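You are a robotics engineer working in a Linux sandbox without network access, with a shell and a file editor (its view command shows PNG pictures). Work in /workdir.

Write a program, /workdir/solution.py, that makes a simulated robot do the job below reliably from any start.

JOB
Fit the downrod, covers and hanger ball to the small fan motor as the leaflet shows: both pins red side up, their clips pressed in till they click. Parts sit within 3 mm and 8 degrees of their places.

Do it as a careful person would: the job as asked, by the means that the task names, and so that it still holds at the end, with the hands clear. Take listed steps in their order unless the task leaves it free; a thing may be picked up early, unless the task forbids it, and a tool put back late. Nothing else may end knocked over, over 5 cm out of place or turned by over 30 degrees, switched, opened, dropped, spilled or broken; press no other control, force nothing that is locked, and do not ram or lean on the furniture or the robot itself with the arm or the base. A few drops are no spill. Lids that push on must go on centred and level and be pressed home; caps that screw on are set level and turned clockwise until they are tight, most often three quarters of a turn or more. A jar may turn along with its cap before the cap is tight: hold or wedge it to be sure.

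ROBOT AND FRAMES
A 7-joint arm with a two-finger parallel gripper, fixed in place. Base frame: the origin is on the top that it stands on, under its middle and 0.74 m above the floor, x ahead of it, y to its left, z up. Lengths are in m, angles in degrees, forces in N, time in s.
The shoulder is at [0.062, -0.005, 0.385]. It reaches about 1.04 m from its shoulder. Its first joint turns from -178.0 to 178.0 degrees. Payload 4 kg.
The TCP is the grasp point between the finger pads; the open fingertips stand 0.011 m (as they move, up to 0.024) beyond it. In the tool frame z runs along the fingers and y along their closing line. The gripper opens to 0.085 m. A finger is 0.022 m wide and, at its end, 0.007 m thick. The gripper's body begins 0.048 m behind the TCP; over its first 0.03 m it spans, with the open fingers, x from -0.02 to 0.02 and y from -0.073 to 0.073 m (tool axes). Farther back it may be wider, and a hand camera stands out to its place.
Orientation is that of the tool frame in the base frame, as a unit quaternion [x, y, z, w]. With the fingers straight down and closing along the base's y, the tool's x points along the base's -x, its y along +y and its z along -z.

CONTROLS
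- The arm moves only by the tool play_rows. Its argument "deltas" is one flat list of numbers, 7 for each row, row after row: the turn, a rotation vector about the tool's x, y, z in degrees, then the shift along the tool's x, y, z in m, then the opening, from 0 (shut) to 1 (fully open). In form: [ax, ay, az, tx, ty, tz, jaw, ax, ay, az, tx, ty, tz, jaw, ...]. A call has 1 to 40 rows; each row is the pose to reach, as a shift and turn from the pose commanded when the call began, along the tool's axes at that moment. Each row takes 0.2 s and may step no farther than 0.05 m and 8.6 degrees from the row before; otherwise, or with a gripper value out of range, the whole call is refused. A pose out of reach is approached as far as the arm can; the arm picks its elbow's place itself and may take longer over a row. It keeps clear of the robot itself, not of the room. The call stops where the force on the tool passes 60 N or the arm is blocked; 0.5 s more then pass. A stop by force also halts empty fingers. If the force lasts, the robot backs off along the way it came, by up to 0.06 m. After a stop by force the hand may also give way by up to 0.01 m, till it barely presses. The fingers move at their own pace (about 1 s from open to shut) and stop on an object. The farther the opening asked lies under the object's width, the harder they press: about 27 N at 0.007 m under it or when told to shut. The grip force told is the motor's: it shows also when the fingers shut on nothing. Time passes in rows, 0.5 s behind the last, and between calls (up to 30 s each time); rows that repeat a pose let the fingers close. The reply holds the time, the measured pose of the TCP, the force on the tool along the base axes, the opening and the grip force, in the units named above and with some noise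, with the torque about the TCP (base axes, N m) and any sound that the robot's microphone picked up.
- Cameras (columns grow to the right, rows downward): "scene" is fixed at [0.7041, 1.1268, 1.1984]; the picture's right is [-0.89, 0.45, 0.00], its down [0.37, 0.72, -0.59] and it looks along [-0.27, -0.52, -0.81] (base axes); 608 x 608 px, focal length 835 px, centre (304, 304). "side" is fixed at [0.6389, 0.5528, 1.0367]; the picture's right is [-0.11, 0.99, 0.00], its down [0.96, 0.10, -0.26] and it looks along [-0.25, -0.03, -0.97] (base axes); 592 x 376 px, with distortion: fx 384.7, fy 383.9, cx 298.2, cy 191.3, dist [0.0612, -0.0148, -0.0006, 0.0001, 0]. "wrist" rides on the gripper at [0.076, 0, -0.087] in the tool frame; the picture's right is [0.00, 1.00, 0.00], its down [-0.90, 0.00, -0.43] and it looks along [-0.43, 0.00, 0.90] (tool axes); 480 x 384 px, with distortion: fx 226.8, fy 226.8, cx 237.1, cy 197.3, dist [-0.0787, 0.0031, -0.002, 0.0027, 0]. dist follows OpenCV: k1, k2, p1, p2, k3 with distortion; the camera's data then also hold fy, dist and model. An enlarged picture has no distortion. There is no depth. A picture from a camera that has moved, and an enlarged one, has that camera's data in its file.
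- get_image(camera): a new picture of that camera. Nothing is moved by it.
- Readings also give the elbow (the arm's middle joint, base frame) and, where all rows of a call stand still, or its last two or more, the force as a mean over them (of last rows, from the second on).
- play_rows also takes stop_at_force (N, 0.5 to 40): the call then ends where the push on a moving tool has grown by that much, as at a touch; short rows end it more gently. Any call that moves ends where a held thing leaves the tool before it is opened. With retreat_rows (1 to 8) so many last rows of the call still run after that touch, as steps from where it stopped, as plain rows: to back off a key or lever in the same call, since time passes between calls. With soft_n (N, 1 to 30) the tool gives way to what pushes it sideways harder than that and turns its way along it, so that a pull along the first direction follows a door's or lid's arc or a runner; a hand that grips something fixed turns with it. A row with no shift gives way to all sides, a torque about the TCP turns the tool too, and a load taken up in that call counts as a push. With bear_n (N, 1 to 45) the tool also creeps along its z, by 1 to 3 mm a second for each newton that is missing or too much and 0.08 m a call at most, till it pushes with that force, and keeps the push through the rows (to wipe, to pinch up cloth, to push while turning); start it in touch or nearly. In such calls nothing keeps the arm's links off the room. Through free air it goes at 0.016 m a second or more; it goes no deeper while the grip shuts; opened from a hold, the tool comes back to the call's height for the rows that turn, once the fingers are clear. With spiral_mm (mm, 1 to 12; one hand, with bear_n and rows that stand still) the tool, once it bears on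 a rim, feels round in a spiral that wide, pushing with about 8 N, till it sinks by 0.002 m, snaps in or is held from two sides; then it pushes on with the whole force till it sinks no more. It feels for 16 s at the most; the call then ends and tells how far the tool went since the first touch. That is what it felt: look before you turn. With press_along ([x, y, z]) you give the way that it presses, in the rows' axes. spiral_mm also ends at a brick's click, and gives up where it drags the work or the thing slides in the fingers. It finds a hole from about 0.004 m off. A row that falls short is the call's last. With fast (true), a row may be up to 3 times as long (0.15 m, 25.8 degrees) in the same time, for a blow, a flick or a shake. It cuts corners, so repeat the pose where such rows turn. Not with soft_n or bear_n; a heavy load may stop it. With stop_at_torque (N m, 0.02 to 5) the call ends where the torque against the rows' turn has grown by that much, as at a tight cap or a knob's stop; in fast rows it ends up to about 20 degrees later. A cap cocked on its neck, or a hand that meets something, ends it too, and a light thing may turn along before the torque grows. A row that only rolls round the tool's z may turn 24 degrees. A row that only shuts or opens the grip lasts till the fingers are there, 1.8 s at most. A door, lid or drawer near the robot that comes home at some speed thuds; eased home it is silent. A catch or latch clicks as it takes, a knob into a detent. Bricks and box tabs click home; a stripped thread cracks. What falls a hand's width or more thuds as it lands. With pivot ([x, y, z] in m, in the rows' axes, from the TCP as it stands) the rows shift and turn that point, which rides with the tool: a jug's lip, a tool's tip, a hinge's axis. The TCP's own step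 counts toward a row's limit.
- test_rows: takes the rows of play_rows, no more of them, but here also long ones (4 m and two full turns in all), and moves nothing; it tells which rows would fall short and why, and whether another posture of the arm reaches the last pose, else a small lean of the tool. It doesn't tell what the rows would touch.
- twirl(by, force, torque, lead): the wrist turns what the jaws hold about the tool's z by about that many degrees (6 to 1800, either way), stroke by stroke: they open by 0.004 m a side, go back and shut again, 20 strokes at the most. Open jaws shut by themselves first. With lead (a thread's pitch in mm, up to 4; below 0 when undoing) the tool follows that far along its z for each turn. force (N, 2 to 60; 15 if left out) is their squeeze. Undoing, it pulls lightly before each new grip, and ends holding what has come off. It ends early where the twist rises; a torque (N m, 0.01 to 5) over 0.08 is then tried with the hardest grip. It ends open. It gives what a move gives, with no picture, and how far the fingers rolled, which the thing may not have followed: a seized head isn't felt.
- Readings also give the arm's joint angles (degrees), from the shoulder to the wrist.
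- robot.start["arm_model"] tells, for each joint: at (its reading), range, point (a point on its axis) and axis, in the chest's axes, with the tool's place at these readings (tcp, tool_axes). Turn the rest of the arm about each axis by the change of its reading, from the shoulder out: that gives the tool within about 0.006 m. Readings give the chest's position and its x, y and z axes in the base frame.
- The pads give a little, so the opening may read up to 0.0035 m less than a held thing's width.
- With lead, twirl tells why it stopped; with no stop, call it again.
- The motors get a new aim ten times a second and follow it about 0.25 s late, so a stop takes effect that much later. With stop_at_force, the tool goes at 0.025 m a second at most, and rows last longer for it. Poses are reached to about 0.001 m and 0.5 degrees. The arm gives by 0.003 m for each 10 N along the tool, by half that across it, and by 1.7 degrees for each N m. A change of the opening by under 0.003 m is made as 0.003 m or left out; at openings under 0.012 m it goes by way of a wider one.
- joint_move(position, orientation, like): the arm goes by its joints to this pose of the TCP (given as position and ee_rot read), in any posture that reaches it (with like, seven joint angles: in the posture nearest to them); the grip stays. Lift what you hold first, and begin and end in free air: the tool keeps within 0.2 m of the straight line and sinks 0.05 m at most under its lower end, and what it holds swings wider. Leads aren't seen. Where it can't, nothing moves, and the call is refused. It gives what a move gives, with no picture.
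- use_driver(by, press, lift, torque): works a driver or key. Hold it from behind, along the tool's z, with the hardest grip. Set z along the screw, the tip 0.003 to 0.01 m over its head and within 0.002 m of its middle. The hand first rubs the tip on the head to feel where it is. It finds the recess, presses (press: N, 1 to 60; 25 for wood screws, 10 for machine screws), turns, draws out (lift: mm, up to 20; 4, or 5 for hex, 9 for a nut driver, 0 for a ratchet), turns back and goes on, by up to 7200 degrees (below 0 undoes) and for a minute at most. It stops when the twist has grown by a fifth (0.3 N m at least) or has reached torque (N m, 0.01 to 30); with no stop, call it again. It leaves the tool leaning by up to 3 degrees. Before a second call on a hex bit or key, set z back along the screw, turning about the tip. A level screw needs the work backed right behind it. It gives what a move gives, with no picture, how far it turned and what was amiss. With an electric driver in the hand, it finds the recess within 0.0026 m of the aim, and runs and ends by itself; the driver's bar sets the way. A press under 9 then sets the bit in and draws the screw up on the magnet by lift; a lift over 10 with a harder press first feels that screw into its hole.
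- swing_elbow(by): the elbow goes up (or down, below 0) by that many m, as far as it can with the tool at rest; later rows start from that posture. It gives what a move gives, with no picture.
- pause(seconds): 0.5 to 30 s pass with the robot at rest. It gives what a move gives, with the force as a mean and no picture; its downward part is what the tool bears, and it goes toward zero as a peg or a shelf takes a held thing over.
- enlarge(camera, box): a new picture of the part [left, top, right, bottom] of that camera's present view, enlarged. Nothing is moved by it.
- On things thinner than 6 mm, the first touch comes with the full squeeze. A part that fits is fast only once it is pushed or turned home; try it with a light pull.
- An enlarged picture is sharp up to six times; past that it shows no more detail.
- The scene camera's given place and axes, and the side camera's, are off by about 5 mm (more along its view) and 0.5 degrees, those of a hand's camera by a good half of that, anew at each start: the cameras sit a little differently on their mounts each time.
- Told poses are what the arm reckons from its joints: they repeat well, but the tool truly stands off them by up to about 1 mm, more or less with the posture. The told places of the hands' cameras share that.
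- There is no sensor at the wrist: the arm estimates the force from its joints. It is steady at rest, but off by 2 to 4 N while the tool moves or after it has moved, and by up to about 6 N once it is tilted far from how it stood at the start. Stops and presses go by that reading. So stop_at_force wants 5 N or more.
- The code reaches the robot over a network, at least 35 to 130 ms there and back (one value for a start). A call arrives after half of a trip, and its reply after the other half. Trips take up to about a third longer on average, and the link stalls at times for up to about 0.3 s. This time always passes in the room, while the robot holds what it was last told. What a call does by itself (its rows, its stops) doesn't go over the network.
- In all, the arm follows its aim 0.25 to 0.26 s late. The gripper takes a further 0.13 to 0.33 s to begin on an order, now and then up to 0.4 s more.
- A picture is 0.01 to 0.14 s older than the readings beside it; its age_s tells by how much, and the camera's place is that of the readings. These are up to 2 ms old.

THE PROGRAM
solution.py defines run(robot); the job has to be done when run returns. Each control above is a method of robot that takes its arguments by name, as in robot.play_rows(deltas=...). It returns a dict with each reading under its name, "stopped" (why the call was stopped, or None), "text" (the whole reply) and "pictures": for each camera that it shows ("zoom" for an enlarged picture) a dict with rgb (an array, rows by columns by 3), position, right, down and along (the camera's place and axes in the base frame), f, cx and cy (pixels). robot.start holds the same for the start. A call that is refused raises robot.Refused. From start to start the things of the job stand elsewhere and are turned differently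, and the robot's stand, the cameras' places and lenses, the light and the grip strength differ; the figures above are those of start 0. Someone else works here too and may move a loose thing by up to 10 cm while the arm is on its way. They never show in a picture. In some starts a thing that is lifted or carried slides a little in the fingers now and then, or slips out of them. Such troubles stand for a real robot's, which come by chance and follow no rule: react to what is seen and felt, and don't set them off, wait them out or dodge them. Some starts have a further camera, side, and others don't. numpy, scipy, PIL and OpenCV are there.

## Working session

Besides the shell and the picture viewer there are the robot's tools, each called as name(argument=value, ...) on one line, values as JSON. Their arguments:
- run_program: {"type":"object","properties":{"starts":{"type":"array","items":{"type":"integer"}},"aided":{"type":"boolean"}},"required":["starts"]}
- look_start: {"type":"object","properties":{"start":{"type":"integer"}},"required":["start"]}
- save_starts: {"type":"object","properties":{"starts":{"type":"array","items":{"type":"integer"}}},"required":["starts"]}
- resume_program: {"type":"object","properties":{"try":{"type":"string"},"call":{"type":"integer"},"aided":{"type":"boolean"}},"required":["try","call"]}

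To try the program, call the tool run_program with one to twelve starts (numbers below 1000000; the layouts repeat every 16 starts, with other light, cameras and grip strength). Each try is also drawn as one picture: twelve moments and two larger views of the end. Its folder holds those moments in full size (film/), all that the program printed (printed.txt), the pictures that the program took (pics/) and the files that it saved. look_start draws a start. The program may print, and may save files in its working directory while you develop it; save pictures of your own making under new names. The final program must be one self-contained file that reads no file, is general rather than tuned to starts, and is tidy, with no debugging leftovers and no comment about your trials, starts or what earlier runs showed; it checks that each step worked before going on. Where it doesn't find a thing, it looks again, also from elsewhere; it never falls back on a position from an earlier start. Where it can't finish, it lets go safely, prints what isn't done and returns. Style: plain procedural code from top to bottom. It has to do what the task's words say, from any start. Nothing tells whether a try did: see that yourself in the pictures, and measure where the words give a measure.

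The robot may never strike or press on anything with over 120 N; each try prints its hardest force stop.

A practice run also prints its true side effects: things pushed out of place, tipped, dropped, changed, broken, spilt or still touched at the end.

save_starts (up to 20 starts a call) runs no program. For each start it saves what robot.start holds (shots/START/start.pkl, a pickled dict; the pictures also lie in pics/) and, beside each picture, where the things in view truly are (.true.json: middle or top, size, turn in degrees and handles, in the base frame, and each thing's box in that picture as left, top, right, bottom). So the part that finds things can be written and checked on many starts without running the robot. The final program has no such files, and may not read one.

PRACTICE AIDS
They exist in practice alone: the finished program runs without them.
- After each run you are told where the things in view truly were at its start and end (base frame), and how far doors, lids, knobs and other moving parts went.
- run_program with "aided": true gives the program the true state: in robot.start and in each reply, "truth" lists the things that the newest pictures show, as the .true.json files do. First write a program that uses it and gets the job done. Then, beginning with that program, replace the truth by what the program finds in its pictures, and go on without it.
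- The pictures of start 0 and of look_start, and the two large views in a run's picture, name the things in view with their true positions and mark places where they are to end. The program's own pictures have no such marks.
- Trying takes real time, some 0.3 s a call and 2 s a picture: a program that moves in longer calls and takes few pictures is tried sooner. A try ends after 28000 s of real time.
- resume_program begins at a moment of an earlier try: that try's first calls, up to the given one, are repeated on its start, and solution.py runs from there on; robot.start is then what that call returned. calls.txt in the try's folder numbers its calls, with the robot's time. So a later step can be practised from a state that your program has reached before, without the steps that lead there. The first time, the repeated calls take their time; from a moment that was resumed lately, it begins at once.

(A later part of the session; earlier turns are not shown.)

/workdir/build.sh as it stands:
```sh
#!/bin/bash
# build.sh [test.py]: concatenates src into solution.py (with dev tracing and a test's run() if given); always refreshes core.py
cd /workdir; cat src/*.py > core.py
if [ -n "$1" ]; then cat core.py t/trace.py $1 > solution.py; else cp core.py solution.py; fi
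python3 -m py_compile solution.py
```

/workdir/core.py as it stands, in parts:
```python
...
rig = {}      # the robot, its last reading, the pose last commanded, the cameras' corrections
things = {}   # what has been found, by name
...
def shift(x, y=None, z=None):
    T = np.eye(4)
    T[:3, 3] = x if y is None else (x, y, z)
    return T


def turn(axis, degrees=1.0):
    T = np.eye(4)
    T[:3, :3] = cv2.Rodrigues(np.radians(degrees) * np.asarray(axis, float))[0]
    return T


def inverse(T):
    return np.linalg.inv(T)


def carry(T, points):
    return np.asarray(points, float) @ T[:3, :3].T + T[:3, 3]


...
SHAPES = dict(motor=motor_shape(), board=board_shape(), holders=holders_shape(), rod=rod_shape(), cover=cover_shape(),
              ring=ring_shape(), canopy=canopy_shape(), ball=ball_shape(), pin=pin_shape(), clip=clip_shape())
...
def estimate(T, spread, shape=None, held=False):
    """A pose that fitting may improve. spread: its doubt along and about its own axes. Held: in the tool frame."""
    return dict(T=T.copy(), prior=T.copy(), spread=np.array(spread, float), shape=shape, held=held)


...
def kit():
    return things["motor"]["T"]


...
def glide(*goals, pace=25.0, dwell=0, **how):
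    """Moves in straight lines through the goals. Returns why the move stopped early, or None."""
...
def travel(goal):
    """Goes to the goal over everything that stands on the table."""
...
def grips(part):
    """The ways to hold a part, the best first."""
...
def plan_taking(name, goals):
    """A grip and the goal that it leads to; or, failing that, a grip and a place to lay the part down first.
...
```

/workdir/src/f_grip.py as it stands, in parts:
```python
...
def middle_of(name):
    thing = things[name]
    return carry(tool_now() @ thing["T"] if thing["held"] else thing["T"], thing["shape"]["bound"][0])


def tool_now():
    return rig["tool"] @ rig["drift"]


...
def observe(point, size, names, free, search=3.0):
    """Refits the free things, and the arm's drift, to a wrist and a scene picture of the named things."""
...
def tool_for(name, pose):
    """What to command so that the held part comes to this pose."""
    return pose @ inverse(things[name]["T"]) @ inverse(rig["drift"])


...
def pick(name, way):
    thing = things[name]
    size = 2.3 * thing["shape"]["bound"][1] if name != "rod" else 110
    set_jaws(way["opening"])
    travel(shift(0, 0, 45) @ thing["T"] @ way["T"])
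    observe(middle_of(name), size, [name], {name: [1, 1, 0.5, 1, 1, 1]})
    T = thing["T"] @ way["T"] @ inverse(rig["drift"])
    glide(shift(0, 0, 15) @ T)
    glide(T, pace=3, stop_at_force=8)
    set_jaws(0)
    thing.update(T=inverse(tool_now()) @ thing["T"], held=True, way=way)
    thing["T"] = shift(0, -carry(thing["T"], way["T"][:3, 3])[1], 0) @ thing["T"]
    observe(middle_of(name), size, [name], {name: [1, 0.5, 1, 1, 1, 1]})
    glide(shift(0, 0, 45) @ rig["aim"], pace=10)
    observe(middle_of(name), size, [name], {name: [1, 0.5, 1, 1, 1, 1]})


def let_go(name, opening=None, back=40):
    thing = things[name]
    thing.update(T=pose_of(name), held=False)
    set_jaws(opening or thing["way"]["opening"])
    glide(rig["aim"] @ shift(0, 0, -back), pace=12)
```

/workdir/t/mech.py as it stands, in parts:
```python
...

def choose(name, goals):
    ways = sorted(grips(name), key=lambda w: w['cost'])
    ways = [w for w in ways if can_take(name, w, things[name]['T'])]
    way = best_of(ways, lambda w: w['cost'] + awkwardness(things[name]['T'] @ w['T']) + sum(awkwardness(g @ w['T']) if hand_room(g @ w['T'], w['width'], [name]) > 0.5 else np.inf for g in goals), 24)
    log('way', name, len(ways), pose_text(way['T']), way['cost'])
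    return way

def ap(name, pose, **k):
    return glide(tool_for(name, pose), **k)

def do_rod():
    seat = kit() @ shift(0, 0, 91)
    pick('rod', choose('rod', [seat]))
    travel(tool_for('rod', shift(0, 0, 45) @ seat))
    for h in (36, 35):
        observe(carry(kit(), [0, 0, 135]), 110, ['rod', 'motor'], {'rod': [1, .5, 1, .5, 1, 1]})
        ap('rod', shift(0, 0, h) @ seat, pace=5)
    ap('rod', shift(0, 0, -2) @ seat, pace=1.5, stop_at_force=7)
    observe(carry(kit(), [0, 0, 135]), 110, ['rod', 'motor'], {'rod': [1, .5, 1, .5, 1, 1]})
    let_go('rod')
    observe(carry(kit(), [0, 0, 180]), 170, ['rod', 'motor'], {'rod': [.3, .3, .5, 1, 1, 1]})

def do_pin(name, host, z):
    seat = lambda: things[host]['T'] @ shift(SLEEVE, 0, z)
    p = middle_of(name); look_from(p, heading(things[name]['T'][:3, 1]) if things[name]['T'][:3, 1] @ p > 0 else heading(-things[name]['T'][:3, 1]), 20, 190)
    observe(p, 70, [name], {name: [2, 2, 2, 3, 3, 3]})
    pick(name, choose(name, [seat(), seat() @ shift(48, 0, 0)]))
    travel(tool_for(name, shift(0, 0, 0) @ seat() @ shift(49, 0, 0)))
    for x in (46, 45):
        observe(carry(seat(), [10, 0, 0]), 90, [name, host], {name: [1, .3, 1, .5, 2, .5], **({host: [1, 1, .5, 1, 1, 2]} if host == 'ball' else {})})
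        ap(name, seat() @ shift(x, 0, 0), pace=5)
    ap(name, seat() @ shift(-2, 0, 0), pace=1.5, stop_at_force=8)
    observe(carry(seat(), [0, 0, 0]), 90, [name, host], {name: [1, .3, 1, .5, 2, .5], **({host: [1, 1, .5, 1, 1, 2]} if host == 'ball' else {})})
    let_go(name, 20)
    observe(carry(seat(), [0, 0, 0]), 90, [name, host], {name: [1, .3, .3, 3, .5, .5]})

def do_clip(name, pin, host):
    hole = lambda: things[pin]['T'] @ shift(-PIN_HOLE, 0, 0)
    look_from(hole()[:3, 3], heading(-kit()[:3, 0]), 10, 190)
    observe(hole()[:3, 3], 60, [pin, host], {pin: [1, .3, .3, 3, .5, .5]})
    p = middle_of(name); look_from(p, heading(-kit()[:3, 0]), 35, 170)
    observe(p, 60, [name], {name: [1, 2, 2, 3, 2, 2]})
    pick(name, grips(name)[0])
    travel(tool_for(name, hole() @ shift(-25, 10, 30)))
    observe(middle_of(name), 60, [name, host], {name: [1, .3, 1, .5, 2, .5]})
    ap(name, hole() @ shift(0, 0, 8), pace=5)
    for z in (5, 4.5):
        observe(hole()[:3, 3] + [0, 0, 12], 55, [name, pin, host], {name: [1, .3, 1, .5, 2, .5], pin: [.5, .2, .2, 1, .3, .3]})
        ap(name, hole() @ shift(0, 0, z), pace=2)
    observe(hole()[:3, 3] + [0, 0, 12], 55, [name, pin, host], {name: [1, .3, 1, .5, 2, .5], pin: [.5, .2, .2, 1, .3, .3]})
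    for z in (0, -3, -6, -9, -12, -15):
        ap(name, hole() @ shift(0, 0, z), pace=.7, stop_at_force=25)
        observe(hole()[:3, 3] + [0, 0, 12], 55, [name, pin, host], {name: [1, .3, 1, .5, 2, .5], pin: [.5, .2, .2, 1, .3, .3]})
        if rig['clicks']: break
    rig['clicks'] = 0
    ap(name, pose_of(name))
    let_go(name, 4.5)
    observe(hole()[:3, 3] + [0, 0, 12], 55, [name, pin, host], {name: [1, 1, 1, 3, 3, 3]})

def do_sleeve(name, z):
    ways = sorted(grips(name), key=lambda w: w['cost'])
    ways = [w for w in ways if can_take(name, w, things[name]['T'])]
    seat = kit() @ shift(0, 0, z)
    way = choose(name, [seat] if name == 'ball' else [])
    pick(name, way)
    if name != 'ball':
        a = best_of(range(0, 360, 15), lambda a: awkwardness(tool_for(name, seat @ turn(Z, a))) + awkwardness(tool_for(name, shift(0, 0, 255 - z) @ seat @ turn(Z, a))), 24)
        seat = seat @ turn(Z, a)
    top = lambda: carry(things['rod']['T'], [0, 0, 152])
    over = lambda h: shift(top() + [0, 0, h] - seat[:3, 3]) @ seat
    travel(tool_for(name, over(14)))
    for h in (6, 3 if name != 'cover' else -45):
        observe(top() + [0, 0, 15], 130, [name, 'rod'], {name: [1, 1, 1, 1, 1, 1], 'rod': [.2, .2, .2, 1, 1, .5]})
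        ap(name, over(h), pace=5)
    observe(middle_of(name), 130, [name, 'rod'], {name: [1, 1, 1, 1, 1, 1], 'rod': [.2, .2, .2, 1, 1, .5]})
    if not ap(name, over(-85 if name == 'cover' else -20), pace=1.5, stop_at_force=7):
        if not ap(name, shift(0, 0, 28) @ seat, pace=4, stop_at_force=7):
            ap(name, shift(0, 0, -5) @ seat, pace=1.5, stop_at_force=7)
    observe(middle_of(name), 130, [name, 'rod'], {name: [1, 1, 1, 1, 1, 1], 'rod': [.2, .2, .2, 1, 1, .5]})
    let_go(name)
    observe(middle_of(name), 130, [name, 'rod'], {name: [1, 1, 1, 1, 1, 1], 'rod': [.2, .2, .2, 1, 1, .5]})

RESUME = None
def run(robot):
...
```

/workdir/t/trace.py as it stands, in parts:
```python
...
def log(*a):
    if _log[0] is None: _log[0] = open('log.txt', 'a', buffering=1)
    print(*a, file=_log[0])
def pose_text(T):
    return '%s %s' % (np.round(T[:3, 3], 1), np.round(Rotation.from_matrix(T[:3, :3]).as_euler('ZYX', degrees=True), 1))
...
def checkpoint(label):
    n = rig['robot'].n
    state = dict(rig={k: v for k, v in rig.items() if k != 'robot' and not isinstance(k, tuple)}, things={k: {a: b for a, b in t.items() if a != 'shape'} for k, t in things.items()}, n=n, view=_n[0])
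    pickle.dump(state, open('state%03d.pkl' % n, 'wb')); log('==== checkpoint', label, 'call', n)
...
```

```bash
cd /workdir && ls runs/009_start6/state*; grep -c . runs/009_start6/calls.txt; python3 - <<'EOF'
s=open('/workdir/t/mech.py').read()
i=s.index('def choose('); j=s.index('def ap(')
s=s[:i]+'''def fetch(name, goals):
    for _ in range(4):
        way, goal, place = plan_taking(name, goals)
        log('way', name, pose_text(way['T']), way['cost'], way['point'], 'relay' if goal is None else '')
        pick(name, way)
        if goal is not None: return goal
        travel(tool_for(name, shift(0, 0, 30) @ place))
        observe(middle_of(name), 80, [name], {name: [1, .3, 1, .5, 2, .5]})
        ap(name, shift(0, 0, 5) @ place)
        ap(name, shift(0, 0, -.5) @ place, pace=1.5, stop_at_force=6)
        let_go(name, back=0); glide(shift(0, 0, 45) @ rig['aim'])
        observe(middle_of(name), 80, [name], {name: [1, 1, 1, 3, 3, 3]})

'''+s[j:]
s=s.replace("pick('rod', choose('rod', [seat]))","fetch('rod', [(0, [seat])])")
s=s.replace("pick(name, choose(name, [seat(), seat() @ shift(48, 0, 0)]))","fetch(name, [(0, [seat(), seat() @ shift(48, 0, 0)])])")
s=s.replace("pick(name, grips(name)[0])","fetch(name, [(0, [hole() @ shift(0, 0, -9), hole() @ shift(0, 0, 8)])])")
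s=s.replace("travel(tool_for(name, hole() @ shift(-25, 10, 30)))\n    observe(middle_of(name), 60, [name, host], {name: [1, .3, 1, .5, 2, .5]})","travel(tool_for(name, hole() @ shift(-25, 10, 30)))\n    observe(middle_of(name), 50, [name], {name: [1, .3, 1, .5, 2, .5]}); checkpoint('clip in hand')")
i=s.index("    ways = sorted(grips(name), key=lambda w: w['cost'])\n    ways = [w for w in ways if can_take(name, w, things[name]['T'])]\n    seat = kit()"); j=s.index("    top = lambda")
s=s[:i]+'''    seat = fetch(name, [(0, [kit() @ turn(Z, a) @ shift(0, 0, h) for h in (z, 255)]) for a in (range(0, 360, 15) if name != 'ball' else [0])])[0]
'''+s[j:]
s=s.replace("RESUME = None","RESUME = ('009_start6', 53)").replace("    try:\n        while","    things['holders'] = estimate(kit(), [1] * 6, SHAPES['holders'])\n    try:\n        while")
open('/workdir/t/mech.py','w').write(s)
s=open('/workdir/src/f_grip.py').read()
s=s.replace('''thing["T"] @ way["T"])''','''thing["T"] @ way["onto"])''').replace('''T = thing["T"] @ way["T"] @ inverse(rig["drift"])''','''T = thing["T"] @ way["onto"] @ inverse(rig["drift"])''')
s=s.replace('''    thing.update(T=inverse(tool_now()) @ thing["T"], held=True, way=way)
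    thing["T"] = shift(0, -carry(thing["T"], way["T"][:3, 3])[1], 0) @ thing["T"]
''','''    thing.update(T=inverse(way["T"]), held=True, way=way)
''').replace('''{name: [1, 0.5, 1, 1, 1, 1]}''','''{name: [1, 1, 1, 2, 2, 2]}''')
s=s.replace("    glide(rig[\"aim\"] @ shift(0, 0, -back), pace=12)","    if back:\n        glide(rig[\"aim\"] @ shift(0, 0, -back), pace=12)")
open('/workdir/src/f_grip.py','w').write(s)
EOF
./build.sh t/mech.py; grep checkpoint runs/009_start6/log.txt; sed -n 50,55p runs/009_start6/calls.txt
```

```text
runs/009_start6/state018.pkl
runs/009_start6/state053.pkl
59
==== checkpoint 1 call 18
==== checkpoint 2 call 53
    steps[rig['step']](); rig['step'] += 1; checkpoint(rig['step'])
50 69.5 s play_rows
51 70.7 s pause
52 70.8 s enlarge
53 71.0 s enlarge
54 73.0 s play_rows
55 78.4 s joint_move
```

resume_program(try="009_start6", call=53)

```text
start 6: the program ran to its end; ended at 530 s after 297 calls; force stops 0; side effects: none; picture: runs/010_start6/film.png
truly, at the start (base frame, m): short downrod middle [0.588, 0.281, 0.085], turned 70.0 degrees; cross pin middle [0.624, 0.254, 0.014], turned 51.0 degrees; coupling cover middle [0.783, 0.294, 0.053], turned 81.0 degrees; trim ring middle [0.487, -0.166, 0.014], turned -86.0 degrees; white canopy middle [0.34, -0.049, 0.035], turned 3.0 degrees; hanger ball middle [0.666, 0.345, 0.035], turned 15.0 degrees; cross pin middle [0.615, 0.017, 0.014], turned -162.0 degrees; spring clip middle [0.445, -0.112, 0.034], turned 45.0 degrees; spring clip middle [0.487, -0.069, 0.034], turned 45.0 degrees; downrod leaflet middle [0.323, 0.327, 0.133], turned 53.0 degrees; small fan motor middle [0.511, 0.112, 0.066], turned 45.0 degrees; green kit board middle [0.532, 0.091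, 0.017], turned 45.0 degrees
truly, at the end (base frame, m): short downrod middle [0.51, 0.112, 0.167], turned 45.0 degrees; cross pin middle [0.624, 0.254, 0.014], turned 51.0 degrees; coupling cover middle [0.511, 0.112, 0.126], turned 0.0 degrees; trim ring middle [0.383, -0.214, 0.014], turned -4.0 degrees; white canopy middle [0.34, -0.049, 0.035], turned 3.0 degrees; hanger ball middle [0.666, 0.345, 0.035], turned 15.0 degrees; cross pin middle [0.511, 0.112, 0.107], turned 45.0 degrees; spring clip middle [0.445, -0.112, 0.034], turned 45.0 degrees; green kit board middle [0.532, 0.09, 0.017], turned 45.0 degrees; small fan motor middle [0.511, 0.112, 0.066], turned 45.0 degrees; teal t-shirt middle [0.029, -0.354, 0.022], its own corners (two of the hem, then the upper outer ends) [[0.081, -0.373, 0.003], [0.022, -0.355, 0.002], [0.049, -0.287, 0.001], [-0.022, -0.466, 0.002]], the middle of its top edge [-0.029, -0.346, 0.002], 22% lying open
~~~~~^^^^^^
  File "solution.py", line 1195, in do_sleeve
    seat = fetch(name, [(0, [kit() @ turn(Z, a) @ shift(0, 0, h) for h in (z, 255)]) for a in (range(0, 360, 15) if name != 'ball' else [0])])[0]
           ~~~~~~~~~~~~~~~~~~~~~~~~~~~~~~~~~~~~~~~~~~~~~~~~~~~~~~~~~~~~~~~~~~~~~~~~~~~~~~~~~~~~~~~~~~~~~~~~~~~~~~~~~~~~~~~~~~~~~~~~~~~~~~~~~~~^^^
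TypeError: 'NoneType' object is not subscriptable

1899.3991241455078
```

```bash
cd /workdir && grep -v "view \|enlarge\|pause" runs/010_start6/log.txt | cut -c1-200 | head -150
```

```text
restored 009_start6 53 off by [-0.5  0.5 -0.3]
 #54 play_  t 72.4 [  1.3   0.9 339.3] [  0.6   0.3 179.7] F [ 1.5  1.3 -0.4] w 40.0   
 #55 joint  t 77.7 [  -8.2 -170.4  340. ] [-116.8   19.9 -179.9] F [ 1.4  1.1 -0.8] w 40.0   [-10  45   1  54 -18  91 -59]
 #56 play_  t 80.3 [  -8.7 -172.    92. ] [-116.8   19.9 -179.9] F [ 1.8  1.7 -0. ] w 40.0   
observe ['pin 2'] [0.9 0.9] drift [-0.1  0.2 -0.7] [ 0. -0. -0.]
     pin 2 change [0.7 0.6 0.1] [-0.7  0.7 -1.6] now [  -7.9 -133.7   15.6] [152.3  -5.2  -1.4]
way pin 2 [-0.3 -0.  27.1] [180.  12. 180.] 57.0 [5.5 0.  0. ] relay
 #60 play_  t 92.9 [  -8.8 -171.4   92.1] [-116.8   19.9 -179.9] F [ 0.9 -0.1 -0.3] w 24.0  {'mean force': [0.66, 0.55, -0.35]} 
 #61 play_  t 94.3 [  -8.7 -171.6  100. ] [-116.8   19.9 -179.9] F [1.4 1.4 0.1] w 24.0   
 #62 joint  t 98.8 [  -9.  -141.2   99.2] [ -24.6   16.9 -164. ] F [1.1 1.4 1.3] w 24.0   [-4 67 -1 54 -7 80 24]
 #63 play_  t 99.8 [  -9.1 -141.2   86.5] [ -24.7   16.8 -164.1] F [1.3 0.9 3.1] w 24.0   
observe ['pin 2'] [0.9 0.9] drift [-0.5  0.2  0.3] [ 0.1 -0.   0. ]
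     pin 2 change [-1.4 -0.1  0.5] [ 0.6 -0.1  2.2] now [  -6.6 -134.3   15.9] [152.9  -5.3   0.7]
 #67 play_  t 102.7 [  -6.  -141.6   57.6] [ -24.2   17.2 -166.2] F [1.4 1.7 2. ] w 24.0   
 #68 play_ {'stop_at_force': 8} t 104.3 [  -6.2 -141.6   42. ] [ -24.1   17.1 -166.2] F [-0.6  0.6  2.1] w 24.0   
 #69 play_  t 105.7 [  -6.2 -141.6   42. ] [ -24.1   17.1 -166.2] F [-0.3  0.4  2.4] w 12.4  {'mean force': [-0.68, 0.08, 2.22]} 
observe ['pin 2'] [0.9 0.8] drift [-0.4  0.   0.3] [0.2 0.  0.1]
     pin 2 change [0.4 1.1 0.9] [ 1.1  0.1 10.7] now [  -7.2 -136.2   16.1] [153.8  -5.2  -2.8]
 #73 play_  t 109.1 [  -6.7 -140.7   87.8] [ -24.1   17.1 -166.2] F [1.1 1.6 1.2] w 12.4   
observe ['pin 2'] [0.9 0.8] drift [-0.2  0.   0.3] [0.3 0.  0.1]
     pin 2 change [-0.2  0.   0.1] [-0.1  0.2 -0.2] now [  -7.  -136.1   61.4] [153.5  -5.   -3. ]
 #77 joint  t 114.6 [  76.5 -151.2   71.7] [  56.6   19.6 -169.3] F [ 0.8 -0.6  0.7] w 12.4   [14 71  0 49 20 73 77]
observe ['pin 2'] [0.9 0.9] drift [-0.8 -0.2  0.1] [ 0. -0.  0.]
     pin 2 change [ 1.3 -0.1 -1.3] [ 0.4 -1.4  0.2] now [  69.6 -154.6   44.9] [-124.4   -8.8    0.3]
 #81 play_  t 117.4 [  77.1 -151.3   48. ] [  56.2   18.3 -168.7] F [ 1.   0.6 -0.3] w 12.4   
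 #82 play_ {'stop_at_force': 6} t 118.8 [  77.3 -151.5   42.5] [  56.    18.2 -168.9] F [ 0.6 -1.3  1.5] w 12.4   
 #83 play_  t 120.0 [  77.1 -151.2   42.1] [  56.    18.2 -168.9] F [ 0.2 -0.9  0.6] w 24.0  {'mean force': [1.01, -0.56, 0.89]} 
 #84 play_  t 121.0 [  76.4 -150.6   86.5] [  56.1   18.2 -168.8] F [0.4 0.  0.9] w 24.0   
observe ['pin 2'] [0.9 0.9] drift [-0.9 -0.1  0.5] [ 0. -0.  0.]
     pin 2 change [-0.6 -0.1 -0.5] [-0.9  1.4  0.9] now [  71.  -153.2   15.4] [-126.   -6.    1.]
way pin 2 [20.9  0.  20.1] [  0.  25. 180.] 6.25 [5.5 0.  0. ] 
 #88 play_  t 125.5 [  76.9 -150.9   86.7] [  56.    18.2 -168.9] F [ 0.8 -1.3  0. ] w 24.0  {'mean force': [1.53, -0.27, -0.09]} 
 #89 joint  t 133.6 [  59.5 -167.9   82.8] [-125.4   19.  -178.9] F [ 2.5  0.1 -0.6] w 24.0   [ -6  64   0  64 -22  58 -62]
observe ['pin 2'] [0.9 0.8] drift [-0.2 -0.2 -0. ] [ 0. -0.  0.]
     pin 2 change [ 0.3 -0.5 -0.1] [ 0.2 -0.2 -1.4] now [  70.4 -153.2   15.2] [-125.8   -6.2   -0.5]
 #93 play_  t 136.5 [  59.8 -168.4   52.2] [-125.9   18.8  179.4] F [0.6 1.6 1.1] w 24.0   
 #94 play_ {'stop_at_force': 8} t 138.1 [  59.3 -168.3   37.5] [-126.1   18.8  179.5] F [ 1.8  0.9 -0.5] w 24.0   
 #95 play_  t 139.5 [  59.3 -168.3   37.6] [-126.1   18.8  179.5] F [ 1.7  1.  -0.4] w 12.0  {'mean force': [0.53, 1.92, -0.43]} 
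observe ['pin 2'] [0.9 0.9] drift [-0.  -0.2  0.5] [0. 0. 0.]
     pin 2 change [-0.9 -0.1  0.6] [-0.5  0.7  0.8] now [  70.3 -152.5   15.4] [-126.4   -5.5    0.4]
 #99 play_  t 142.8 [  59.9 -168.3   82.2] [-126.1   18.8  179.5] F [ 2.8  0.  -1. ] w 12.0   
observe ['pin 2'] [0.8 0.9] drift [-0.  -0.1  0.6] [0. 0. 0.]
     pin 2 change [0.3 0.  0.1] [ 0.1 -0.   0.2] now [  70.3 -152.8   59.7] [-126.3   -5.6    0.6]
 #103 play_  t 148.2 [  59.1 -168.3  339.8] [-125.9   18.6  179.5] F [ 2.9  2.2 -1.4] w 12.0   
 #104 joint  t 153.9 [ 86.7   1.  339. ] [ -0.1  24.4 178.9] F [-0.7 -1.   0.4] w 12.0   [ 25  54   2  38   9 110  24]
 #105 play_  t 156.5 [ 86.8   0.4 126.8] [ -0.1  24.4 178.7] F [0.4 1.1 2.2] w 12.0   
observe ['pin 2', 'motor'] [0.8 0.8 0.4 0.7] drift [-1.   0.1 -0.2] [ 0. -0. -0.]
     pin 2 change [-1.8  0.  -1.6] [ 0.5 -2.   0.2] now [ 63.   -1.  106.5] [ 0.3 -2.   0.2]
 #109 play_  t 159.4 [ 86.4   1.1 125.9] [ -0.6  26.3 178.6] F [0.2 1.2 0.3] w 12.0   
observe ['pin 2', 'motor'] [0.9 0.6 0.3 0.8] drift [-1.2  0.2 -0.1] [ 0. -0. -0.]
     pin 2 change [-1.7  0.1 -1. ] [-0.  -0.6 -0.3] now [ 60.3  -0.3 105.7] [-0.2 -0.7 -0.3]
 #113 play_  t 162.5 [ 87.4   0.6 127.4] [ -0.5  26.9 179. ] F [ 0.1  0.4 -0.3] w 12.0   
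 #114 play_ {'stop_at_force': 8} t 169.5 [ 41.5   0.7 126.7] [ -0.6  26.7 179.2] F [ 1.6  2.3 -1.3] w 12.0   
observe ['pin 2', 'motor'] [0.9 0.9 0.  0.7] drift [-1.1 -0.1  0.2] [ 0. -0.  0.]
     pin 2 change [-1.6 -0.  -0.7] [-0.2 -0.4 -0.3] now [ 13.2  -0.1 105.2] [-0.4 -0.4 -0.1]
 #118 play_  t 173.0 [ 41.1   0.5 127.2] [ -0.6  26.8 179.1] F [ 2.7 -0.6  0.5] w 20.0  {'mean force': [0.32, 2.74, -0.32]} 
 #119 play_  t 174.5 [ 58.9   1.  162.8] [ -0.5  26.8 179.1] F [ 0.4 -0.6 -0.9] w 20.0   
observe ['pin 2', 'motor'] [0.7 0.9 0.9 0.8] drift [-1.   0.1  0.2] [ 0.  -0.1 -0. ]
     pin 2 change [4.8 0.1 1. ] [-0.1  0.1  2.2] now [ 18.   -0.1 106.2] [-0.5 -0.3  2.1]
==== checkpoint 3 call 122
 #123 play_  t 179.4 [ 59.1   1.6 340.4] [ -0.6  26.7 179.1] F [0.  0.4 1.2] w 20.0   
 #124 joint  t 188.2 [-55.8   0.9 339.7] [179.9   9.9 179.8] F [ 2.6  0.6 -0.7] w 20.0   [   6   14    2  105   -9   55 -135]
 #125 play_  t 190.2 [-56.    1.1 212.7] [180.    9.8 179.8] F [ 1.8 -1.   1.5] w 20.0   
observe ['pin 2', 'motor'] [0.9 0.9 0.8 0.9] drift [-1.5 -1.   0.2] [ 0.  -0.1 -0. ]
     pin 2 change [ 0.3 -0.3  0.2] [-0.4  0.7 -1.4] now [ 18.3  -0.4 106.4] [-0.9  0.4  0.6]
 #129 joint  t 199.2 [-182.  -112.2   90.2] [-180.    34.9  179.9] F [ 3.4 -0.6  0.4] w 20.0   [-39  50   0 124 -87  35 -11]
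observe ['clip 1'] [0.7 0.9] drift [-0.2  0.1 -0.1] [ 0.  0. -0.]
     clip 1 change [-0.9  1.3  0.8] [-1.5  2.4 -0.6] now [-146.2 -114.3   13.8] [-1.4  2.4  0.4]
way clip 1 [ 0.  28.7 42.7] [-90. -40. 180.] 26 [ 0.   4.5 31. ] 
 #133 play_  t 205.7 [-181.7 -112.    90.7] [-180.    34.9  179.9] F [ 3.4  0.1 -0.2] w 12.8  {'mean force': [2.38, 2.37, -0.29]} 
 #134 play_  t 208.4 [-181.7 -111.5  279.9] [-180.    34.8  179.9] F [ 3.  -1.1 -0.9] w 12.8   
 #135 joint  t 215.5 [-143.1  -85.6  279.6] [-89.4 -39.5 176.6] F [ 4.6 -1.1 -0.6] w 12.8   [  18   18   -2  130 -110  -40   55]
 #136 play_  t 217.8 [-143.5  -85.7  100.9] [-89.3 -39.4 176.6] F [ 3.3 -1.5 -0.2] w 12.8   
observe ['clip 1'] [1.  0.9] drift [ 0.   0.3 -0. ] [-0.  0. -0.]
     clip 1 change [ 0.9  0.1 -0. ] [ 0.9 -0.8  0.4] now [-145.3 -114.2   13.8] [-0.6  1.6  0.8]
 #140 play_  t 220.4 [-143.9  -86.2   71.2] [-89.4 -39.2 178. ] F [ 2.3 -2.8 -0.7] w 12.8   
 #141 play_ {'stop_at_force': 8} t 222.2 [-143.1  -85.7   56.2] [-89.5 -39.2 178.1] F [ 2.5 -1.2 -0.3] w 12.8   
 #142 play_  t 223.6 [-143.   -85.9   56.2] [-89.5 -39.2 178.1] F [ 2.5 -1.3 -0.1] w 1.2  {'mean force': [2.74, 0.79, -0.12]} 
observe ['clip 1'] [0.9 0.9] drift [0.1 0.4 0. ] [-0.  0. -0.]
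     clip 1 change [-0.   0.3  0. ] [0.4 0.1 0.5] now [-145.7 -113.8   13.4] [-0.3  1.6  1.3]
 #146 play_  t 226.9 [-143.6  -85.2  101.6] [-89.5 -39.2 178.1] F [ 2.  -3.  -0.2] w 1.2   
observe ['clip 1'] [0.9 0.9] drift [-0.2  0.4 -0.2] [-0. -0. -0.]
     clip 1 change [ 0.  -1.3  0.5] [ 0.8  0.1 -1. ] now [-146.1 -114.5   58.9] [0.5 1.6 0.3]
 #150 play_  t 231.0 [-143.5  -85.6  279.5] [-89.5 -39.2 178.1] F [ 1.3 -0.6 -1.2] w 1.2   
 #151 joint  t 232.8 [-41.4  39.3 279.1] [-91.7 -38.9 179.3] F [ 1.8 -2.3 -0.7] w 1.2   [  41   24   -4  118 -127  -54   50]
 #152 play_  t 234.4 [-41.1  38.7 179.8] [-91.7 -38.9 179.3] F [ 2.1 -1.2  2.5] w 1.2   
observe ['clip 1'] [0.9 0.7] drift [-0.2 -0.1  0. ] [-0. -0.  0.]
     clip 1 change [-0.1 -0.1 -0.3] [-0.4  0.   0. ] now [-43.3   9.9 136.8] [-1.3  0.6  0.7]
==== checkpoint clip in hand call 155
 #156 play_  t 238.1 [-17.   28.5 158.1] [-91.2 -38.8 179.3] F [-0.4 -0.4  0.1] w 1.2   
observe ['clip 1', 'pin 2', 'motor'] [0.8 0.6 0.8 1.  0.8 0.9] drift [-0.2 -0.1  0.7] [ 0.  -0.1  0. ]
     clip 1 change [0.3 0.1 1. ] [ 0.1 -0.4 -0.8] now [-18.2  -0.6 115.5] [-0.8  0.2  0. ]
     pin 2 change [-0.1  0.  -0.1] [ 0.2 -0.1 -0.9] now [ 18.1  -0.4 106.3] [-0.6  0.3 -0.3]
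 #160 play_  t 241.0 [-17.6  29.  154.1] [-91.1 -38.8 179.2] F [ 2.5  0.4 -0. ] w 1.2   
observe ['clip 1', 'pin 2', 'motor'] [0.8 0.7 0.9 1.  0.8 0.9] drift [-0.3 -0.   0.6] [ 0.  -0.2  0.1]
     clip 1 change [ 0.2 -0.   0. ] [-0.2 -0.3 -0.2] now [-18.8  -0.2 111.6] [-0.9 -0.2 -0.1]
     pin 2 change [ 0.  -0.1  0.1] [-0.1 -0.1 -0. ] now [ 18.1  -0.5 106.4] [-0.7  0.2 -0.3]
 #164 play_  t 244.0 [-17.6  29.  154.4] [-91.3 -38.9 179.3] F [2.5 0.4 0.2] w 1.2   
observe ['clip 1', 'pin 2', 'motor'] [0.8 0.8 0.9 1.  0.8 0.9] drift [-0.2 -0.   0.6] [ 0.1 -0.2  0.1]
     clip 1 change [-0.3  0.1 -0. ] [-0.   0.4 -0.2] now [-19.1  -0.1 111.5] [-1.   0.2 -0.2]
     pin 2 change [ 0.1 -0.1  0.1] [-0.1 -0.   0.1] now [ 18.2  -0.5 106.5] [-0.9  0.2 -0.3]
 #168 play_ {'stop_at_force': 25} t 248.0 [-17.7  29.  149.6] [-91.3 -38.9 179.3] F [ 1.6 -1.9  0.2] w 1.2   
observe ['clip 1', 'pin 2', 'motor'] [0.8 0.7 0.8 1.  0.8 0.9] drift [-0.1 -0.1  0.8] [ 0.1 -0.3  0.1]
     clip 1 change [ 0.  -0.  -0.3] [ 0.1 -0.  -0.1] now [-19.   -0.2 106.7] [-0.9  0.2 -0.3]
     pin 2 change [-0.5 -0.   0. ] [ 0.2 -0.1 -1. ] now [ 17.7  -0.5 106.5] [-0.6  0.1 -1.3]
 #172 play_ {'stop_at_force': 25} t 251.6 [-18.5  28.9 146.1] [-91.3 -39.5 179.6] F [3.2 0.5 0.9] w 1.2   
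observe ['clip 1', 'pin 2', 'motor'] [0.9 0.7 0.9 0.9 0.8 0.9] drift [-0.2  0.1  0.6] [ 0.1 -0.3  0. ]
     clip 1 change [ 0.2  0.1 -0.1] [-0.1 -0.3 -0.1] now [-19.4  -0.3 103.5] [-0.9 -0.4 -1.1]
     pin 2 change [-0.6 -0.  -0. ] [-0.  -0.1 -0.3] now [ 17.1  -0.6 106.5] [-0.7 -0.1 -1.6]
 #176 play_ {'stop_at_force': 25} t 255.4 [-18.6  29.4 143.3] [-90.8 -40.  179.3] F [ 3.3 -0.3  1.3] w 1.2   
observe ['clip 1', 'pin 2', 'motor'] [0.9 0.7 0.9 0.9 0.8 0.9] drift [-0.  -0.1  0.7] [ 0.1 -0.3  0. ]
     clip 1 change [ 0.  -0.1 -0.1] [-0.  -0.1 -0. ] now [-19.4  -0.7 100.9] [-0.5 -0.2 -1.5]
     pin 2 change [-0.3  0.  -0.1] [ 0.1 -0.1 -0.1] now [ 16.9  -0.5 106.4] [-0.5 -0.2 -1.6]
 #180 play_ {'stop_at_force': 25} t 259.2 [-18.7  29.2 140.1] [-90.8 -40.  179.3] F [ 0.4 -1.2  2.4] w 1.2   
observe ['clip 1', 'pin 2', 'motor'] [0.9 0.7 0.9 0.8 0.8 0.9] drift [0.1 0.  0.7] [ 0.1 -0.4  0. ]
     clip 1 change [-0.4 -0.   0.2] [0.1 0.7 0.1] now [-19.9  -0.8  97.7] [-0.4  0.5 -1.3]
     pin 2 change [-0.1 -0.1  0. ] [-0.1 -0.1 -0.3] now [ 16.7  -0.6 106.4] [-0.6 -0.2 -1.9]
 #184 play_ {'stop_at_force': 25} t 263.0 [-18.9  29.4 139.1] [ -91.3  -40.7 -180. ] F [2.  0.  5.7] w 1.2   
observe ['clip 1', 'pin 2', 'motor'] [0.9 0.7 0.9 0.9 0.8 0.9] drift [-0.  -0.3  0.5] [ 0.  -0.4 -0. ]
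     clip 1 change [ 0.1  0.  -0.1] [-0.2 -0.2  0. ] now [-19.6  -0.9  97.1] [-0.6 -0.3 -2. ]
     pin 2 change [-0.3  0.3  0.9] [ 0.1 -0.6  0.6] now [ 16.5  -0.3 107.3] [-0.5 -0.9 -1.3]
 #188 play_ {'stop_at_force': 25} t 266.6 [-19.1  29.9 138.1] [ -91.8  -40.5 -179.2] F [ 1.9  2.5 11.5] w 1.2  {'heard': 'snap'} 
observe ['clip 1', 'pin 2', 'motor'] [0.9 0.7 0.9 1.  0.8 0.9] drift [ 0.  -0.2  0.5] [ 0.  -0.4 -0. ]
     clip 1 change [-0.3 -0.   0.1] [-0.3  0.3 -0.1] now [-19.6  -0.5  96.1] [-0.9 -0.7 -2. ]
     pin 2 change [ 0.1 -0.1  0.2] [ 0.1 -0.6 -0.8] now [ 16.6  -0.3 107.5] [-0.4 -1.5 -2.1]
 #192 play_  t 269.6 [-19.4  29.8 138.3] [ -91.6  -40.6 -179.1] F [ 3.8 -0.7  3.6] w 1.2   
 #193 play_  t 270.9 [-19.5  29.8 138.3] [ -91.7  -40.5 -179.2] F [ 3.1 -1.6  2.4] w 1.2  {'mean force': [3.33, 1.39, 2.69]} 
 #194 play_  t 272.0 [-19.7  49.8 161.5] [ -91.7  -40.4 -178.9] F [ 2.5 -1.1 -0.2] w 8.4 stopped in row 4: the held thing left the tool; the commanded pose is now the measured one {'stopped in row 4':
observe ['clip 1', 'pin 2', 'motor'] [0.9 0.7 0.9 0.9 0.5 0.9] drift [-0.1 -0.3  0.6] [ 0.1 -0.5 -0.1]
     clip 1 change [-0.3  0.6 -0.5] [-1.3 -0.6 -2.7] now [-19.6   0.2  95.7] [-2.1 -1.3 -4.8]
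==== checkpoint 4 call 197
way cover [-3.7  6.4 88.6] [-60. -42. 180.] 0 [ 0.   0.  74.5] 
 #198 play_  t 278.1 [-19.6  49.7 161.1] [ -91.7  -40.4 -179. ] F [ 1.6 -1.1 -0.1] w 56.4  {'mean force': [1.92, 0.41, -0.13]} 
 #199 play_  t 280.0 [-19.5  50.2 280. ] [ -91.7  -40.3 -178.8] F [ 3.4 -1.  -0. ] w 56.4   
 #200 joint  t 287.2 [314.8 -59.9 279.5] [ -24.  -42. -180.] F [ 2.8  0.7 -1.5] w 56.4   [22 46  0 77  4 16 -5]
 #201 play_  t 289.2 [314.8 -60.4 142.2] [ -24.   -42.1 -180. ] F [ 2.1  0.4 -0.3] w 56.4   
observe ['cover'] [0.9 0.2] drift [-0.2  1.2  0. ] [0. 0. 0.]
     cover change [-0.2 -1.2 -0.2] [ 0.  -0.5 -0.1] now [322.2 -64.4   8.4] [36.1 -0.4 -0.1]
 #205 play_  t 292.0 [315.7 -61.  111.8] [ -24.4  -42.4 -179.4] F [ 1.2  1.2 -1.1] w 56.4   
 #206 play_ {'stop_at_force': 8} t 293.6 [315.5 -61.2  97.1] [ -24.4  -42.4 -179.4] F [1.5 1.1 0.4] w 56.4   
 #207 play_  t 295.0 [315.4 -61.1  97.2] [ -24.4  -42.3 -179.4] F [2.1 0.4 0.1] w 36.0  {'mean force': [0.6, 1.84, 0.29]} 
observe ['cover'] [0.9 0.9] drift [-0.3  1.9 -0. ] [0. 0. 0.]
     cover change [-0.8 -0.4  0.1] [-0.1  0.6 -0.4] now [321.  -66.6   8.7] [35.9 -0.  -0.4]
 #211 play_  t 298.2 [315.2 -60.3 141.8] [ -24.4  -42.3 -179.4] F [ 1.6 -0.6 -2.2] w 36.0   
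observe ['cover'] [0.9 0.9] drift [-0.2  2.  -0.2] [ 0.  0. -0.]
     cover change [ 0.  -0.   0.1] [ 1.5 -0.   0. ] now [321.2 -65.9  53.3] [37.5 -0.  -0.4]
 #215 play_  t 303.2 [315.  -59.5 338.7] [ -24.5  -42.2 -179.3] F [ 3.5  1.  -2.1] w 36.0   
  REFUSED joint_move it found no way there; nothing moved [  41.   28.    1.   96. -137.  -71.   57.]
 #216 play_  t 305.5 [315.1 -60.1 399.2] [ -24.5  -42.2 -179.3] F [ 3.3 -0.5 -1.1] w 36.0   
 #217 joint  t 309.2 [161.8   8.7 349. ] [ -62.5  -24.1 -179.8] F [ 2.1 -2.2 -0.7] w 35.6   [ 32  32   0  79  22  55 -59]
```

```bash
cd /workdir
grep -v "view \|enlarge\|pause" runs/010_start6/log.txt | cut -c1-170 | tail -n +151 | head -90; grep -n "view" runs/010_start6/log.txt | awk '{print $3}' | tr '\n' ' '; grep -A3 "#152\|#156\|#188\|#194" runs/010_start6/log.txt | grep view
```

```text
 #218 joint  t 312.8 [  4.1   5.9 399.4] [-107.1  -41.7 -179.1] F [ 4.7 -1.3 -0.3] w 35.6   [  42   24    2   91   41   77 -116]
 #219 play_  t 314.0 [  3.2   5.6 345.2] [-107.   -41.8 -179.2] F [ 2.2 -1.6  0.8] w 35.6   
observe ['cover', 'rod'] [0.7 1.  0.8 0.3] drift [-0.2 -0.  -0. ] [-0.1  0.4 -0.1]
     cover change [0.4 2.4 1. ] [ 0.2 -0.5  1.2] now [  3.1   0.3 257.8] [-44.8  -0.5   1. ]
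     rod change [-0.1 -0.   0.1] [-0.6 -0.4 -0.1] now [-0.2 -0.7 90.9] [-0.7 -0.5 -0.1]
 #223 play_  t 317.9 [  0.5   6.1 336.2] [-106.5  -42.3 -180. ] F [ 2.4 -1.1  1.3] w 35.6   
observe ['cover', 'rod'] [0.9 0.9 0.8 1. ] drift [-0.1  0.1  0.5] [-0.   0.1  0. ]
     cover change [ 0.7 -2.7 -0.8] [ 1.7 -0.3 -1.7] now [ -2.5  -2.6 247.7] [-43.1  -0.5  -1. ]
     rod change [0.2 0.4 0.1] [ 0.4 -0.   0.1] now [ 0.  -0.3 91. ] [-0.3 -0.5 -0. ]
 #227 play_  t 322.4 [  1.2   6.9 286.4] [-108.3  -41.3 -179.7] F [ 1.4 -1.4 -0.4] w 35.6   
observe ['cover', 'rod'] [0.9 0.9 0.9 0.9] drift [-0.4  0.2  1. ] [-0.   0.1  0. ]
     cover change [-0.   0.3  0.2] [ 1.9 -0.   0.2] now [ -1.   -0.2 197.7] [-42.9  -0.2   0.2]
     rod change [0.  0.  0.1] [-0.4 -0.1 -0. ] now [ 0.  -0.3 91.1] [-0.8 -0.5 -0.1]
 #231 play_ {'stop_at_force': 7} t 330.3 [  1.2   6.9 247.3] [-110.2  -41.3 -179.7] F [2.7 0.7 0.1] w 35.6   
 #232 play_ {'stop_at_force': 7} t 333.5 [  2.2   6.5 196.9] [-110.4  -41.2 -179.7] F [ 3.7  0.1 -0.1] w 35.6   
 #233 play_ {'stop_at_force': 7} t 338.3 [  2.6   7.1 171.2] [-110.3  -41.3 -179.7] F [ 3.2 -1.1  1.5] w 35.6 stopped in row 21: the force on the tool changed by as much 
observe ['cover', 'rod'] [0.6 1.  0.8 1. ] drift [0.  0.3 1.5] [-0.   0.1  0. ]
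     cover change [-0.7  0.9  0.1] [-0.4 -0.2  0.1] now [-0.1  0.9 81.9] [-45.3  -0.4   0.1]
     rod change [ 0.   0.1 -0. ] [-0.2  0.  -0.2] now [ 0.1 -0.2 91.1] [-1.  -0.5 -0.3]
 #237 play_  t 341.6 [  2.6   7.1 171.2] [-110.4  -41.2 -179.7] F [ 3.3 -1.3  1. ] w 56.0  {'mean force': [3.23, 1.43, 1.06]} 
 #238 play_  t 343.0 [ 12.3  32.2 201.4] [-110.4  -41.3 -179.5] F [ 2.  -1.7 -0.3] w 56.0   
observe ['cover', 'rod'] [0.9 0.9 0.8 1. ] drift [-0.7 -1.   0.1] [ 0.  -0.   0.1]
     cover change [ 1.3  0.2 -0.1] [ 2.1  0.2 -0.4] now [ 0.9  0.1 81.8] [-43.2  -0.2  -0.2]
     rod change [-0.3 -0.1 -0. ] [-0.2  0.6 -0.1] now [-0.3 -0.3 91.1] [-1.2  0.1 -0.4]
==== checkpoint 5 call 241
way ring [-5.1 -2.9 23.2] [ 30. -44. 180.] 0 [0. 0. 2.] relay
 #242 play_  t 364.2 [ 11.8  32.  201.1] [-110.4  -41.2 -179.7] F [ 2.2 -1.6 -0.3] w 76.0  {'mean force': [2.7, 0.18, -0.24]} 
 #243 play_  t 366.0 [ 11.8  31.4 280. ] [-110.3  -41.1 -179.6] F [ 0.6  0.1 -0.7] w 76.0   
 #244 joint  t 369.1 [-211.4 -173.4  280. ] [-100.9  -44.  -179.9] F [ 2.2 -2.9  1.2] w 76.0   [   2   21   -1  130   87   37 -136]
 #245 play_  t 371.5 [-211.8 -173.6   77.4] [-101.1  -44.2 -179.9] F [ 0.6 -1.3  1.6] w 76.0   
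observe ['ring'] [1.  0.9] drift [-0.8  0.2 -0.4] [-0. -0. -0.]
     ring change [ 0.4 -0.2  0.7] [0.  0.1 0.1] now [-213.2 -179.9    9.6] [-131.     0.     0.1]
 #249 play_  t 374.2 [-212.3 -174.9   48. ] [-101.1  -44.2 -179.9] F [ 2.5 -0.7  1.5] w 76.0   
 #250 play_ {'stop_at_force': 8} t 375.8 [-212.3 -175.4   32.8] [-100.9  -44.  -179.9] F [ 2.3 -0.7  1.3] w 76.0   
 #251 play_  t 377.9 [-212.5 -175.    32.8] [-100.9  -44.1  180. ] F [ 2.3 -0.6  1. ] w 57.2  {'mean force': [2.08, 1.15, 1.08]} 
observe ['ring'] [0.9 0.9] drift [-0.8  0.2 -0.4] [-0. -0. -0.]
     ring change [-0.4 -0.2 -0.1] [-0.   0.  -0.1] now [-214.2 -179.7    9.6] [-130.9    0.1   -0. ]
 #255 play_  t 381.2 [-212.1 -174.9   78.7] [-100.9  -44.1  180. ] F [ 2.8  0.2 -1. ] w 57.2   
observe ['ring'] [0.9 0.9] drift [-0.7  0.2 -0.4] [-0.  0. -0.]
     ring change [-0.  0.  0.] [ 0.  -0.   0.2] now [-213.4 -179.5   54.8] [-130.9    0.     0.2]
 #259 play_  t 386.3 [-212.  -174.4  339.9] [-101.   -44.   179.9] F [ 3.3  0.1 -1.6] w 57.2   
 #260 joint  t 394.3 [-324.7 -139.3  339.9] [ -0.7 -44.1 179.6] F [ 3.  -0.6 -0.6] w 56.4   [-64  23   3 109 136 -73 -46]
 #261 play_  t 397.3 [-324.2 -139.7   62.6] [ -0.8 -44.2 179.6] F [ 4.1  0.6 -1.3] w 56.4   
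observe ['ring'] [0.9 0.9] drift [ 0.1 -0.7  0.2] [-0. -0. -0.]
     ring change [-0.6 -0.4 -0.3] [-0.   1.4 -1.1] now [-319.6 -139.9   39.1] [-30.9   1.2  -1.1]
 #265 play_  t 400.0 [-325.7 -140.6   36.6] [ -0.9 -45.7 179.9] F [ 2.8  1.9 -0.4] w 56.4   
 #266 play_ {'stop_at_force': 6} t 401.4 [-325.5 -140.9   32.7] [ -0.9 -45.7 179.9] F [ 4.3 -0.8  1.2] w 56.4   
 #267 play_  t 402.8 [-325.7 -141.    31.8] [ -0.9 -45.7 179.9] F [4.2 2.1 0.3] w 76.5  {'mean force': [2.36, 3.55, 0.86]} 
 #268 play_  t 403.8 [-326.1 -140.6   77.6] [ -0.8 -45.6 179.8] F [ 4.2  0.6 -1. ] w 76.5   
observe ['ring'] [1.  0.9] drift [ 0.2 -0.8  0.2] [-0.  0. -0.]
     ring change [-0.1 -0.6  0.3] [-0.  -0.2  0.2] now [-320.3 -140.8    9.5] [-31.   -0.2  -0. ]
way ring [-5.8  0.  23.2] [  0. -44. 180.] 0 [0. 0. 2.] relay
 #272 play_  t 423.7 [-325.6 -140.4   77.1] [ -0.9 -45.7 179.9] F [ 5.  -0.5 -1. ] w 76.5  {'mean force': [3.76, 3.25, -0.89]} 
 #273 joint  t 427.1 [-325.6 -138.1   77.9] [-30.5 -44.3 179.6] F [ 3.5 -1.9 -0.6] w 76.5   [-70  58  -2 134  70 -46  18]
observe ['ring'] [1.  0.9] drift [-0.  -0.3  0. ] [0. 0. 0.]
     ring change [ 0.1 -0.4  0. ] [-0.  0.  0.] now [-320.4 -141.1    9.6] [-31.   -0.2   0. ]
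 #277 play_  t 429.9 [-325.5 -138.3   47.3] [-30.5 -44.4 179.6] F [ 2.6 -2.3  0.8] w 76.5   
 #278 play_ {'stop_at_force': 8} t 431.6 [-325.4 -138.2   32.7] [-30.6 -44.3 179.8] F [ 2.6 -1.1  1.1] w 76.5   
 #279 play_  t 433.6 [-325.2 -137.9   32.7] [ -31.2  -44.3 -179.8] F [ 1.7 -2.1  2. ] w 57.2  {'mean force': [2.74, 0.38, 1.62]} 
observe ['ring'] [0.9 0.9] drift [-0.1 -0.3  0. ] [0. 0. 0.]
     ring change [-0.2 -0.1 -0.1] [ 0.   0.1 -0.2] now [-320.6 -141.3    9.5] [-31.1  -0.2   0. ]
 #283 play_  t 436.9 [-325.6 -138.    77.5] [ -31.2  -44.3 -179.8] F [ 2.7 -0.  -2.5] w 57.2   
observe ['ring'] [0.9 0.8] drift [-0.1 -0.2  0. ] [-0.  0. -0.]
     ring change [-0.  0.  0.] [0.  0.1 0. ] now [-321.3 -141.5   54.4] [-31.1  -0.1   0. ]
 #287 joint  t 439.6 [-325.4 -137.3   62.4] [ -31.2  -44.3 -179.8] F [ 3.9 -0.6 -0. ] w 57.2   [-70  61  -2 133  68 -46  20]
observe ['ring'] [0.9 0.9] drift [-0.  -0.1  0. ] [-0.  0. -0.]
     ring change [ 0. -0. -0.] [-0.  0. -0.] now [-320.6 -140.9   39.5] [-31.1  -0.    0. ]
 #291 play_  t 442.3 [-324.8 -137.4   37.5] [ -31.2  -44.3 -179.8] F [ 2.8 -1.  -0.7] w 57.2   
 #292 play_ {'stop_at_force': 6} t 443.7 [-324.7 -137.2   32.7] [ -31.2  -44.4 -179.8] F [ 2.4 -3.   2.5] w 57.2   
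 #293 play_  t 445.1 [-324.8 -136.7   31.6] [ -31.2  -44.4 -179.8] F [ 2.9 -1.2  0.5] w 76.0  {'mean force': [3.0, 0.61, 1.35]} 
 #294 play_  t 446.1 [-324.9 -136.5   77. ] [ -31.2  -44.3 -179.8] F [ 4.3 -1.6  0. ] w 76.0   
observe ['ring'] [0.9 0.9] drift [-0.1 -0.1 -0.1] [-0.  0. -0.]
     ring change [ 0.3 -0.4  0.1] [ 0.  -0.   0.1] now [-319.6 -140.7    9.5] [-31.1  -0.2   0.1]
way ring [-5.6 -1.5 23.2] [ 15. -44. 180.] 0 [0. 0. 2.] relay
 #298 play_  t 467.8 [-325.4 -136.6   76.6] [ -31.2  -44.4 -179.8] F [ 2.9 -1.5 -0.6] w 76.0  {'mean force': [3.06, 0.95, -0.69]} 
 #299 joint  t 470.1 [-325.1 -139.    78.1] [ -16.   -44.3 -179.9] F [ 3.7 -0.1  0.5] w 76.0   [-69  57   0 124  96 -44   1]
observe ['ring'] [0.9 0.9] drift [ 0.  -0.1  0.1] [0. 0. 0.]
     ring change [-0.1 -0.1  0.1] [ 0.  0. -0.] now [-319.8 -140.8    9.6] [-31.1  -0.2   0. ]
 #303 play_  t 472.8 [-325.9 -139.1   47.5] [ -16.1  -44.3 -179.8] F [ 2.9 -0.8  0.2] w 76.0   
 #304 play_ {'stop_at_force': 8} t 474.6 [-326.2 -139.3   32.8] [ -16.1  -44.3 -179.8] F [ 2.8 -1.1  0.3] w 76.0   
 #305 play_  t 476.7 [-326.3 -139.3   33.1] [ -16.1  -44.3 -179.8] F [ 2.  -1.   0.8] w 58.0  {'mean force': [2.3, 0.9, 0.66]} 
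observe ['ring'] [0.9 0.9] drift [-0.  -0.1  0.1] [0. 0. 0.]
     ring change [ 0.5  0.1 -0.6] [ 0.1  0.2 -0.3] now [-320.  -141.6    9.6] [-30.9  -0.1   0. ]
 #309 play_  t 480.0 [-325.3 -138.9   77.4] [ -16.1  -44.2 -179.8] F [ 2.3 -0.6 -1. ] w 58.0   
observe ['ring'] [0.9 0.9] drift [-0.1 -0.  -0. ] [-0.  0.  0.]
     ring change [-0.   0.   0.1] [1.  0.  0.1] now [-319.8 -141.5   53.6] [-29.9  -0.    0. ]
 #313 joint  t 484.5 [-325.1 -135.9   62.7] [ -37.4  -44.6 -179.7] F [ 4.5 -0.8 -0. ] w 58.0   [-69  63  -2 138  58 -51  25]
observe ['ring'] [0.9 0.9] drift [-0.  0.  0.] [-0.  0. -0.]
     ring change [ 0. -0. -0.] [-0.   0.1 -0. ] now [-320.7 -140.8   39.3] [-51.1  -0.1   0.1]
 #317 play_  t 487.3 [-325.3 -135.7   37.7] [ -37.4  -44.6 -179.7] F [ 4.9 -0.2  0.3] w 58.0   
21 22 23 24 25 26 27 28 29 30 31 32 33 34 35 36 37 38 39 40 41 42 43 44 45 46 47 48 49 50 51 52 53 54 55 56 57 58 59 60 61 62 63 64 65 66 67 68 69 70 71 72 73 74 75 76 77 78 79 80 81 82 83 84 85 86 87 88 89 90 91 92 93 94 95 96 97 98 99 100 101 102 103 104 105 106 107 108 109 110 111 112 113 114 115 116 117 118 119 120 121 122 123 124 125 126 127 128 129 130 131 132 133 134    view 57 wrist
   view 59 wrist
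   view 75 wrist
   view 77 wrist
```

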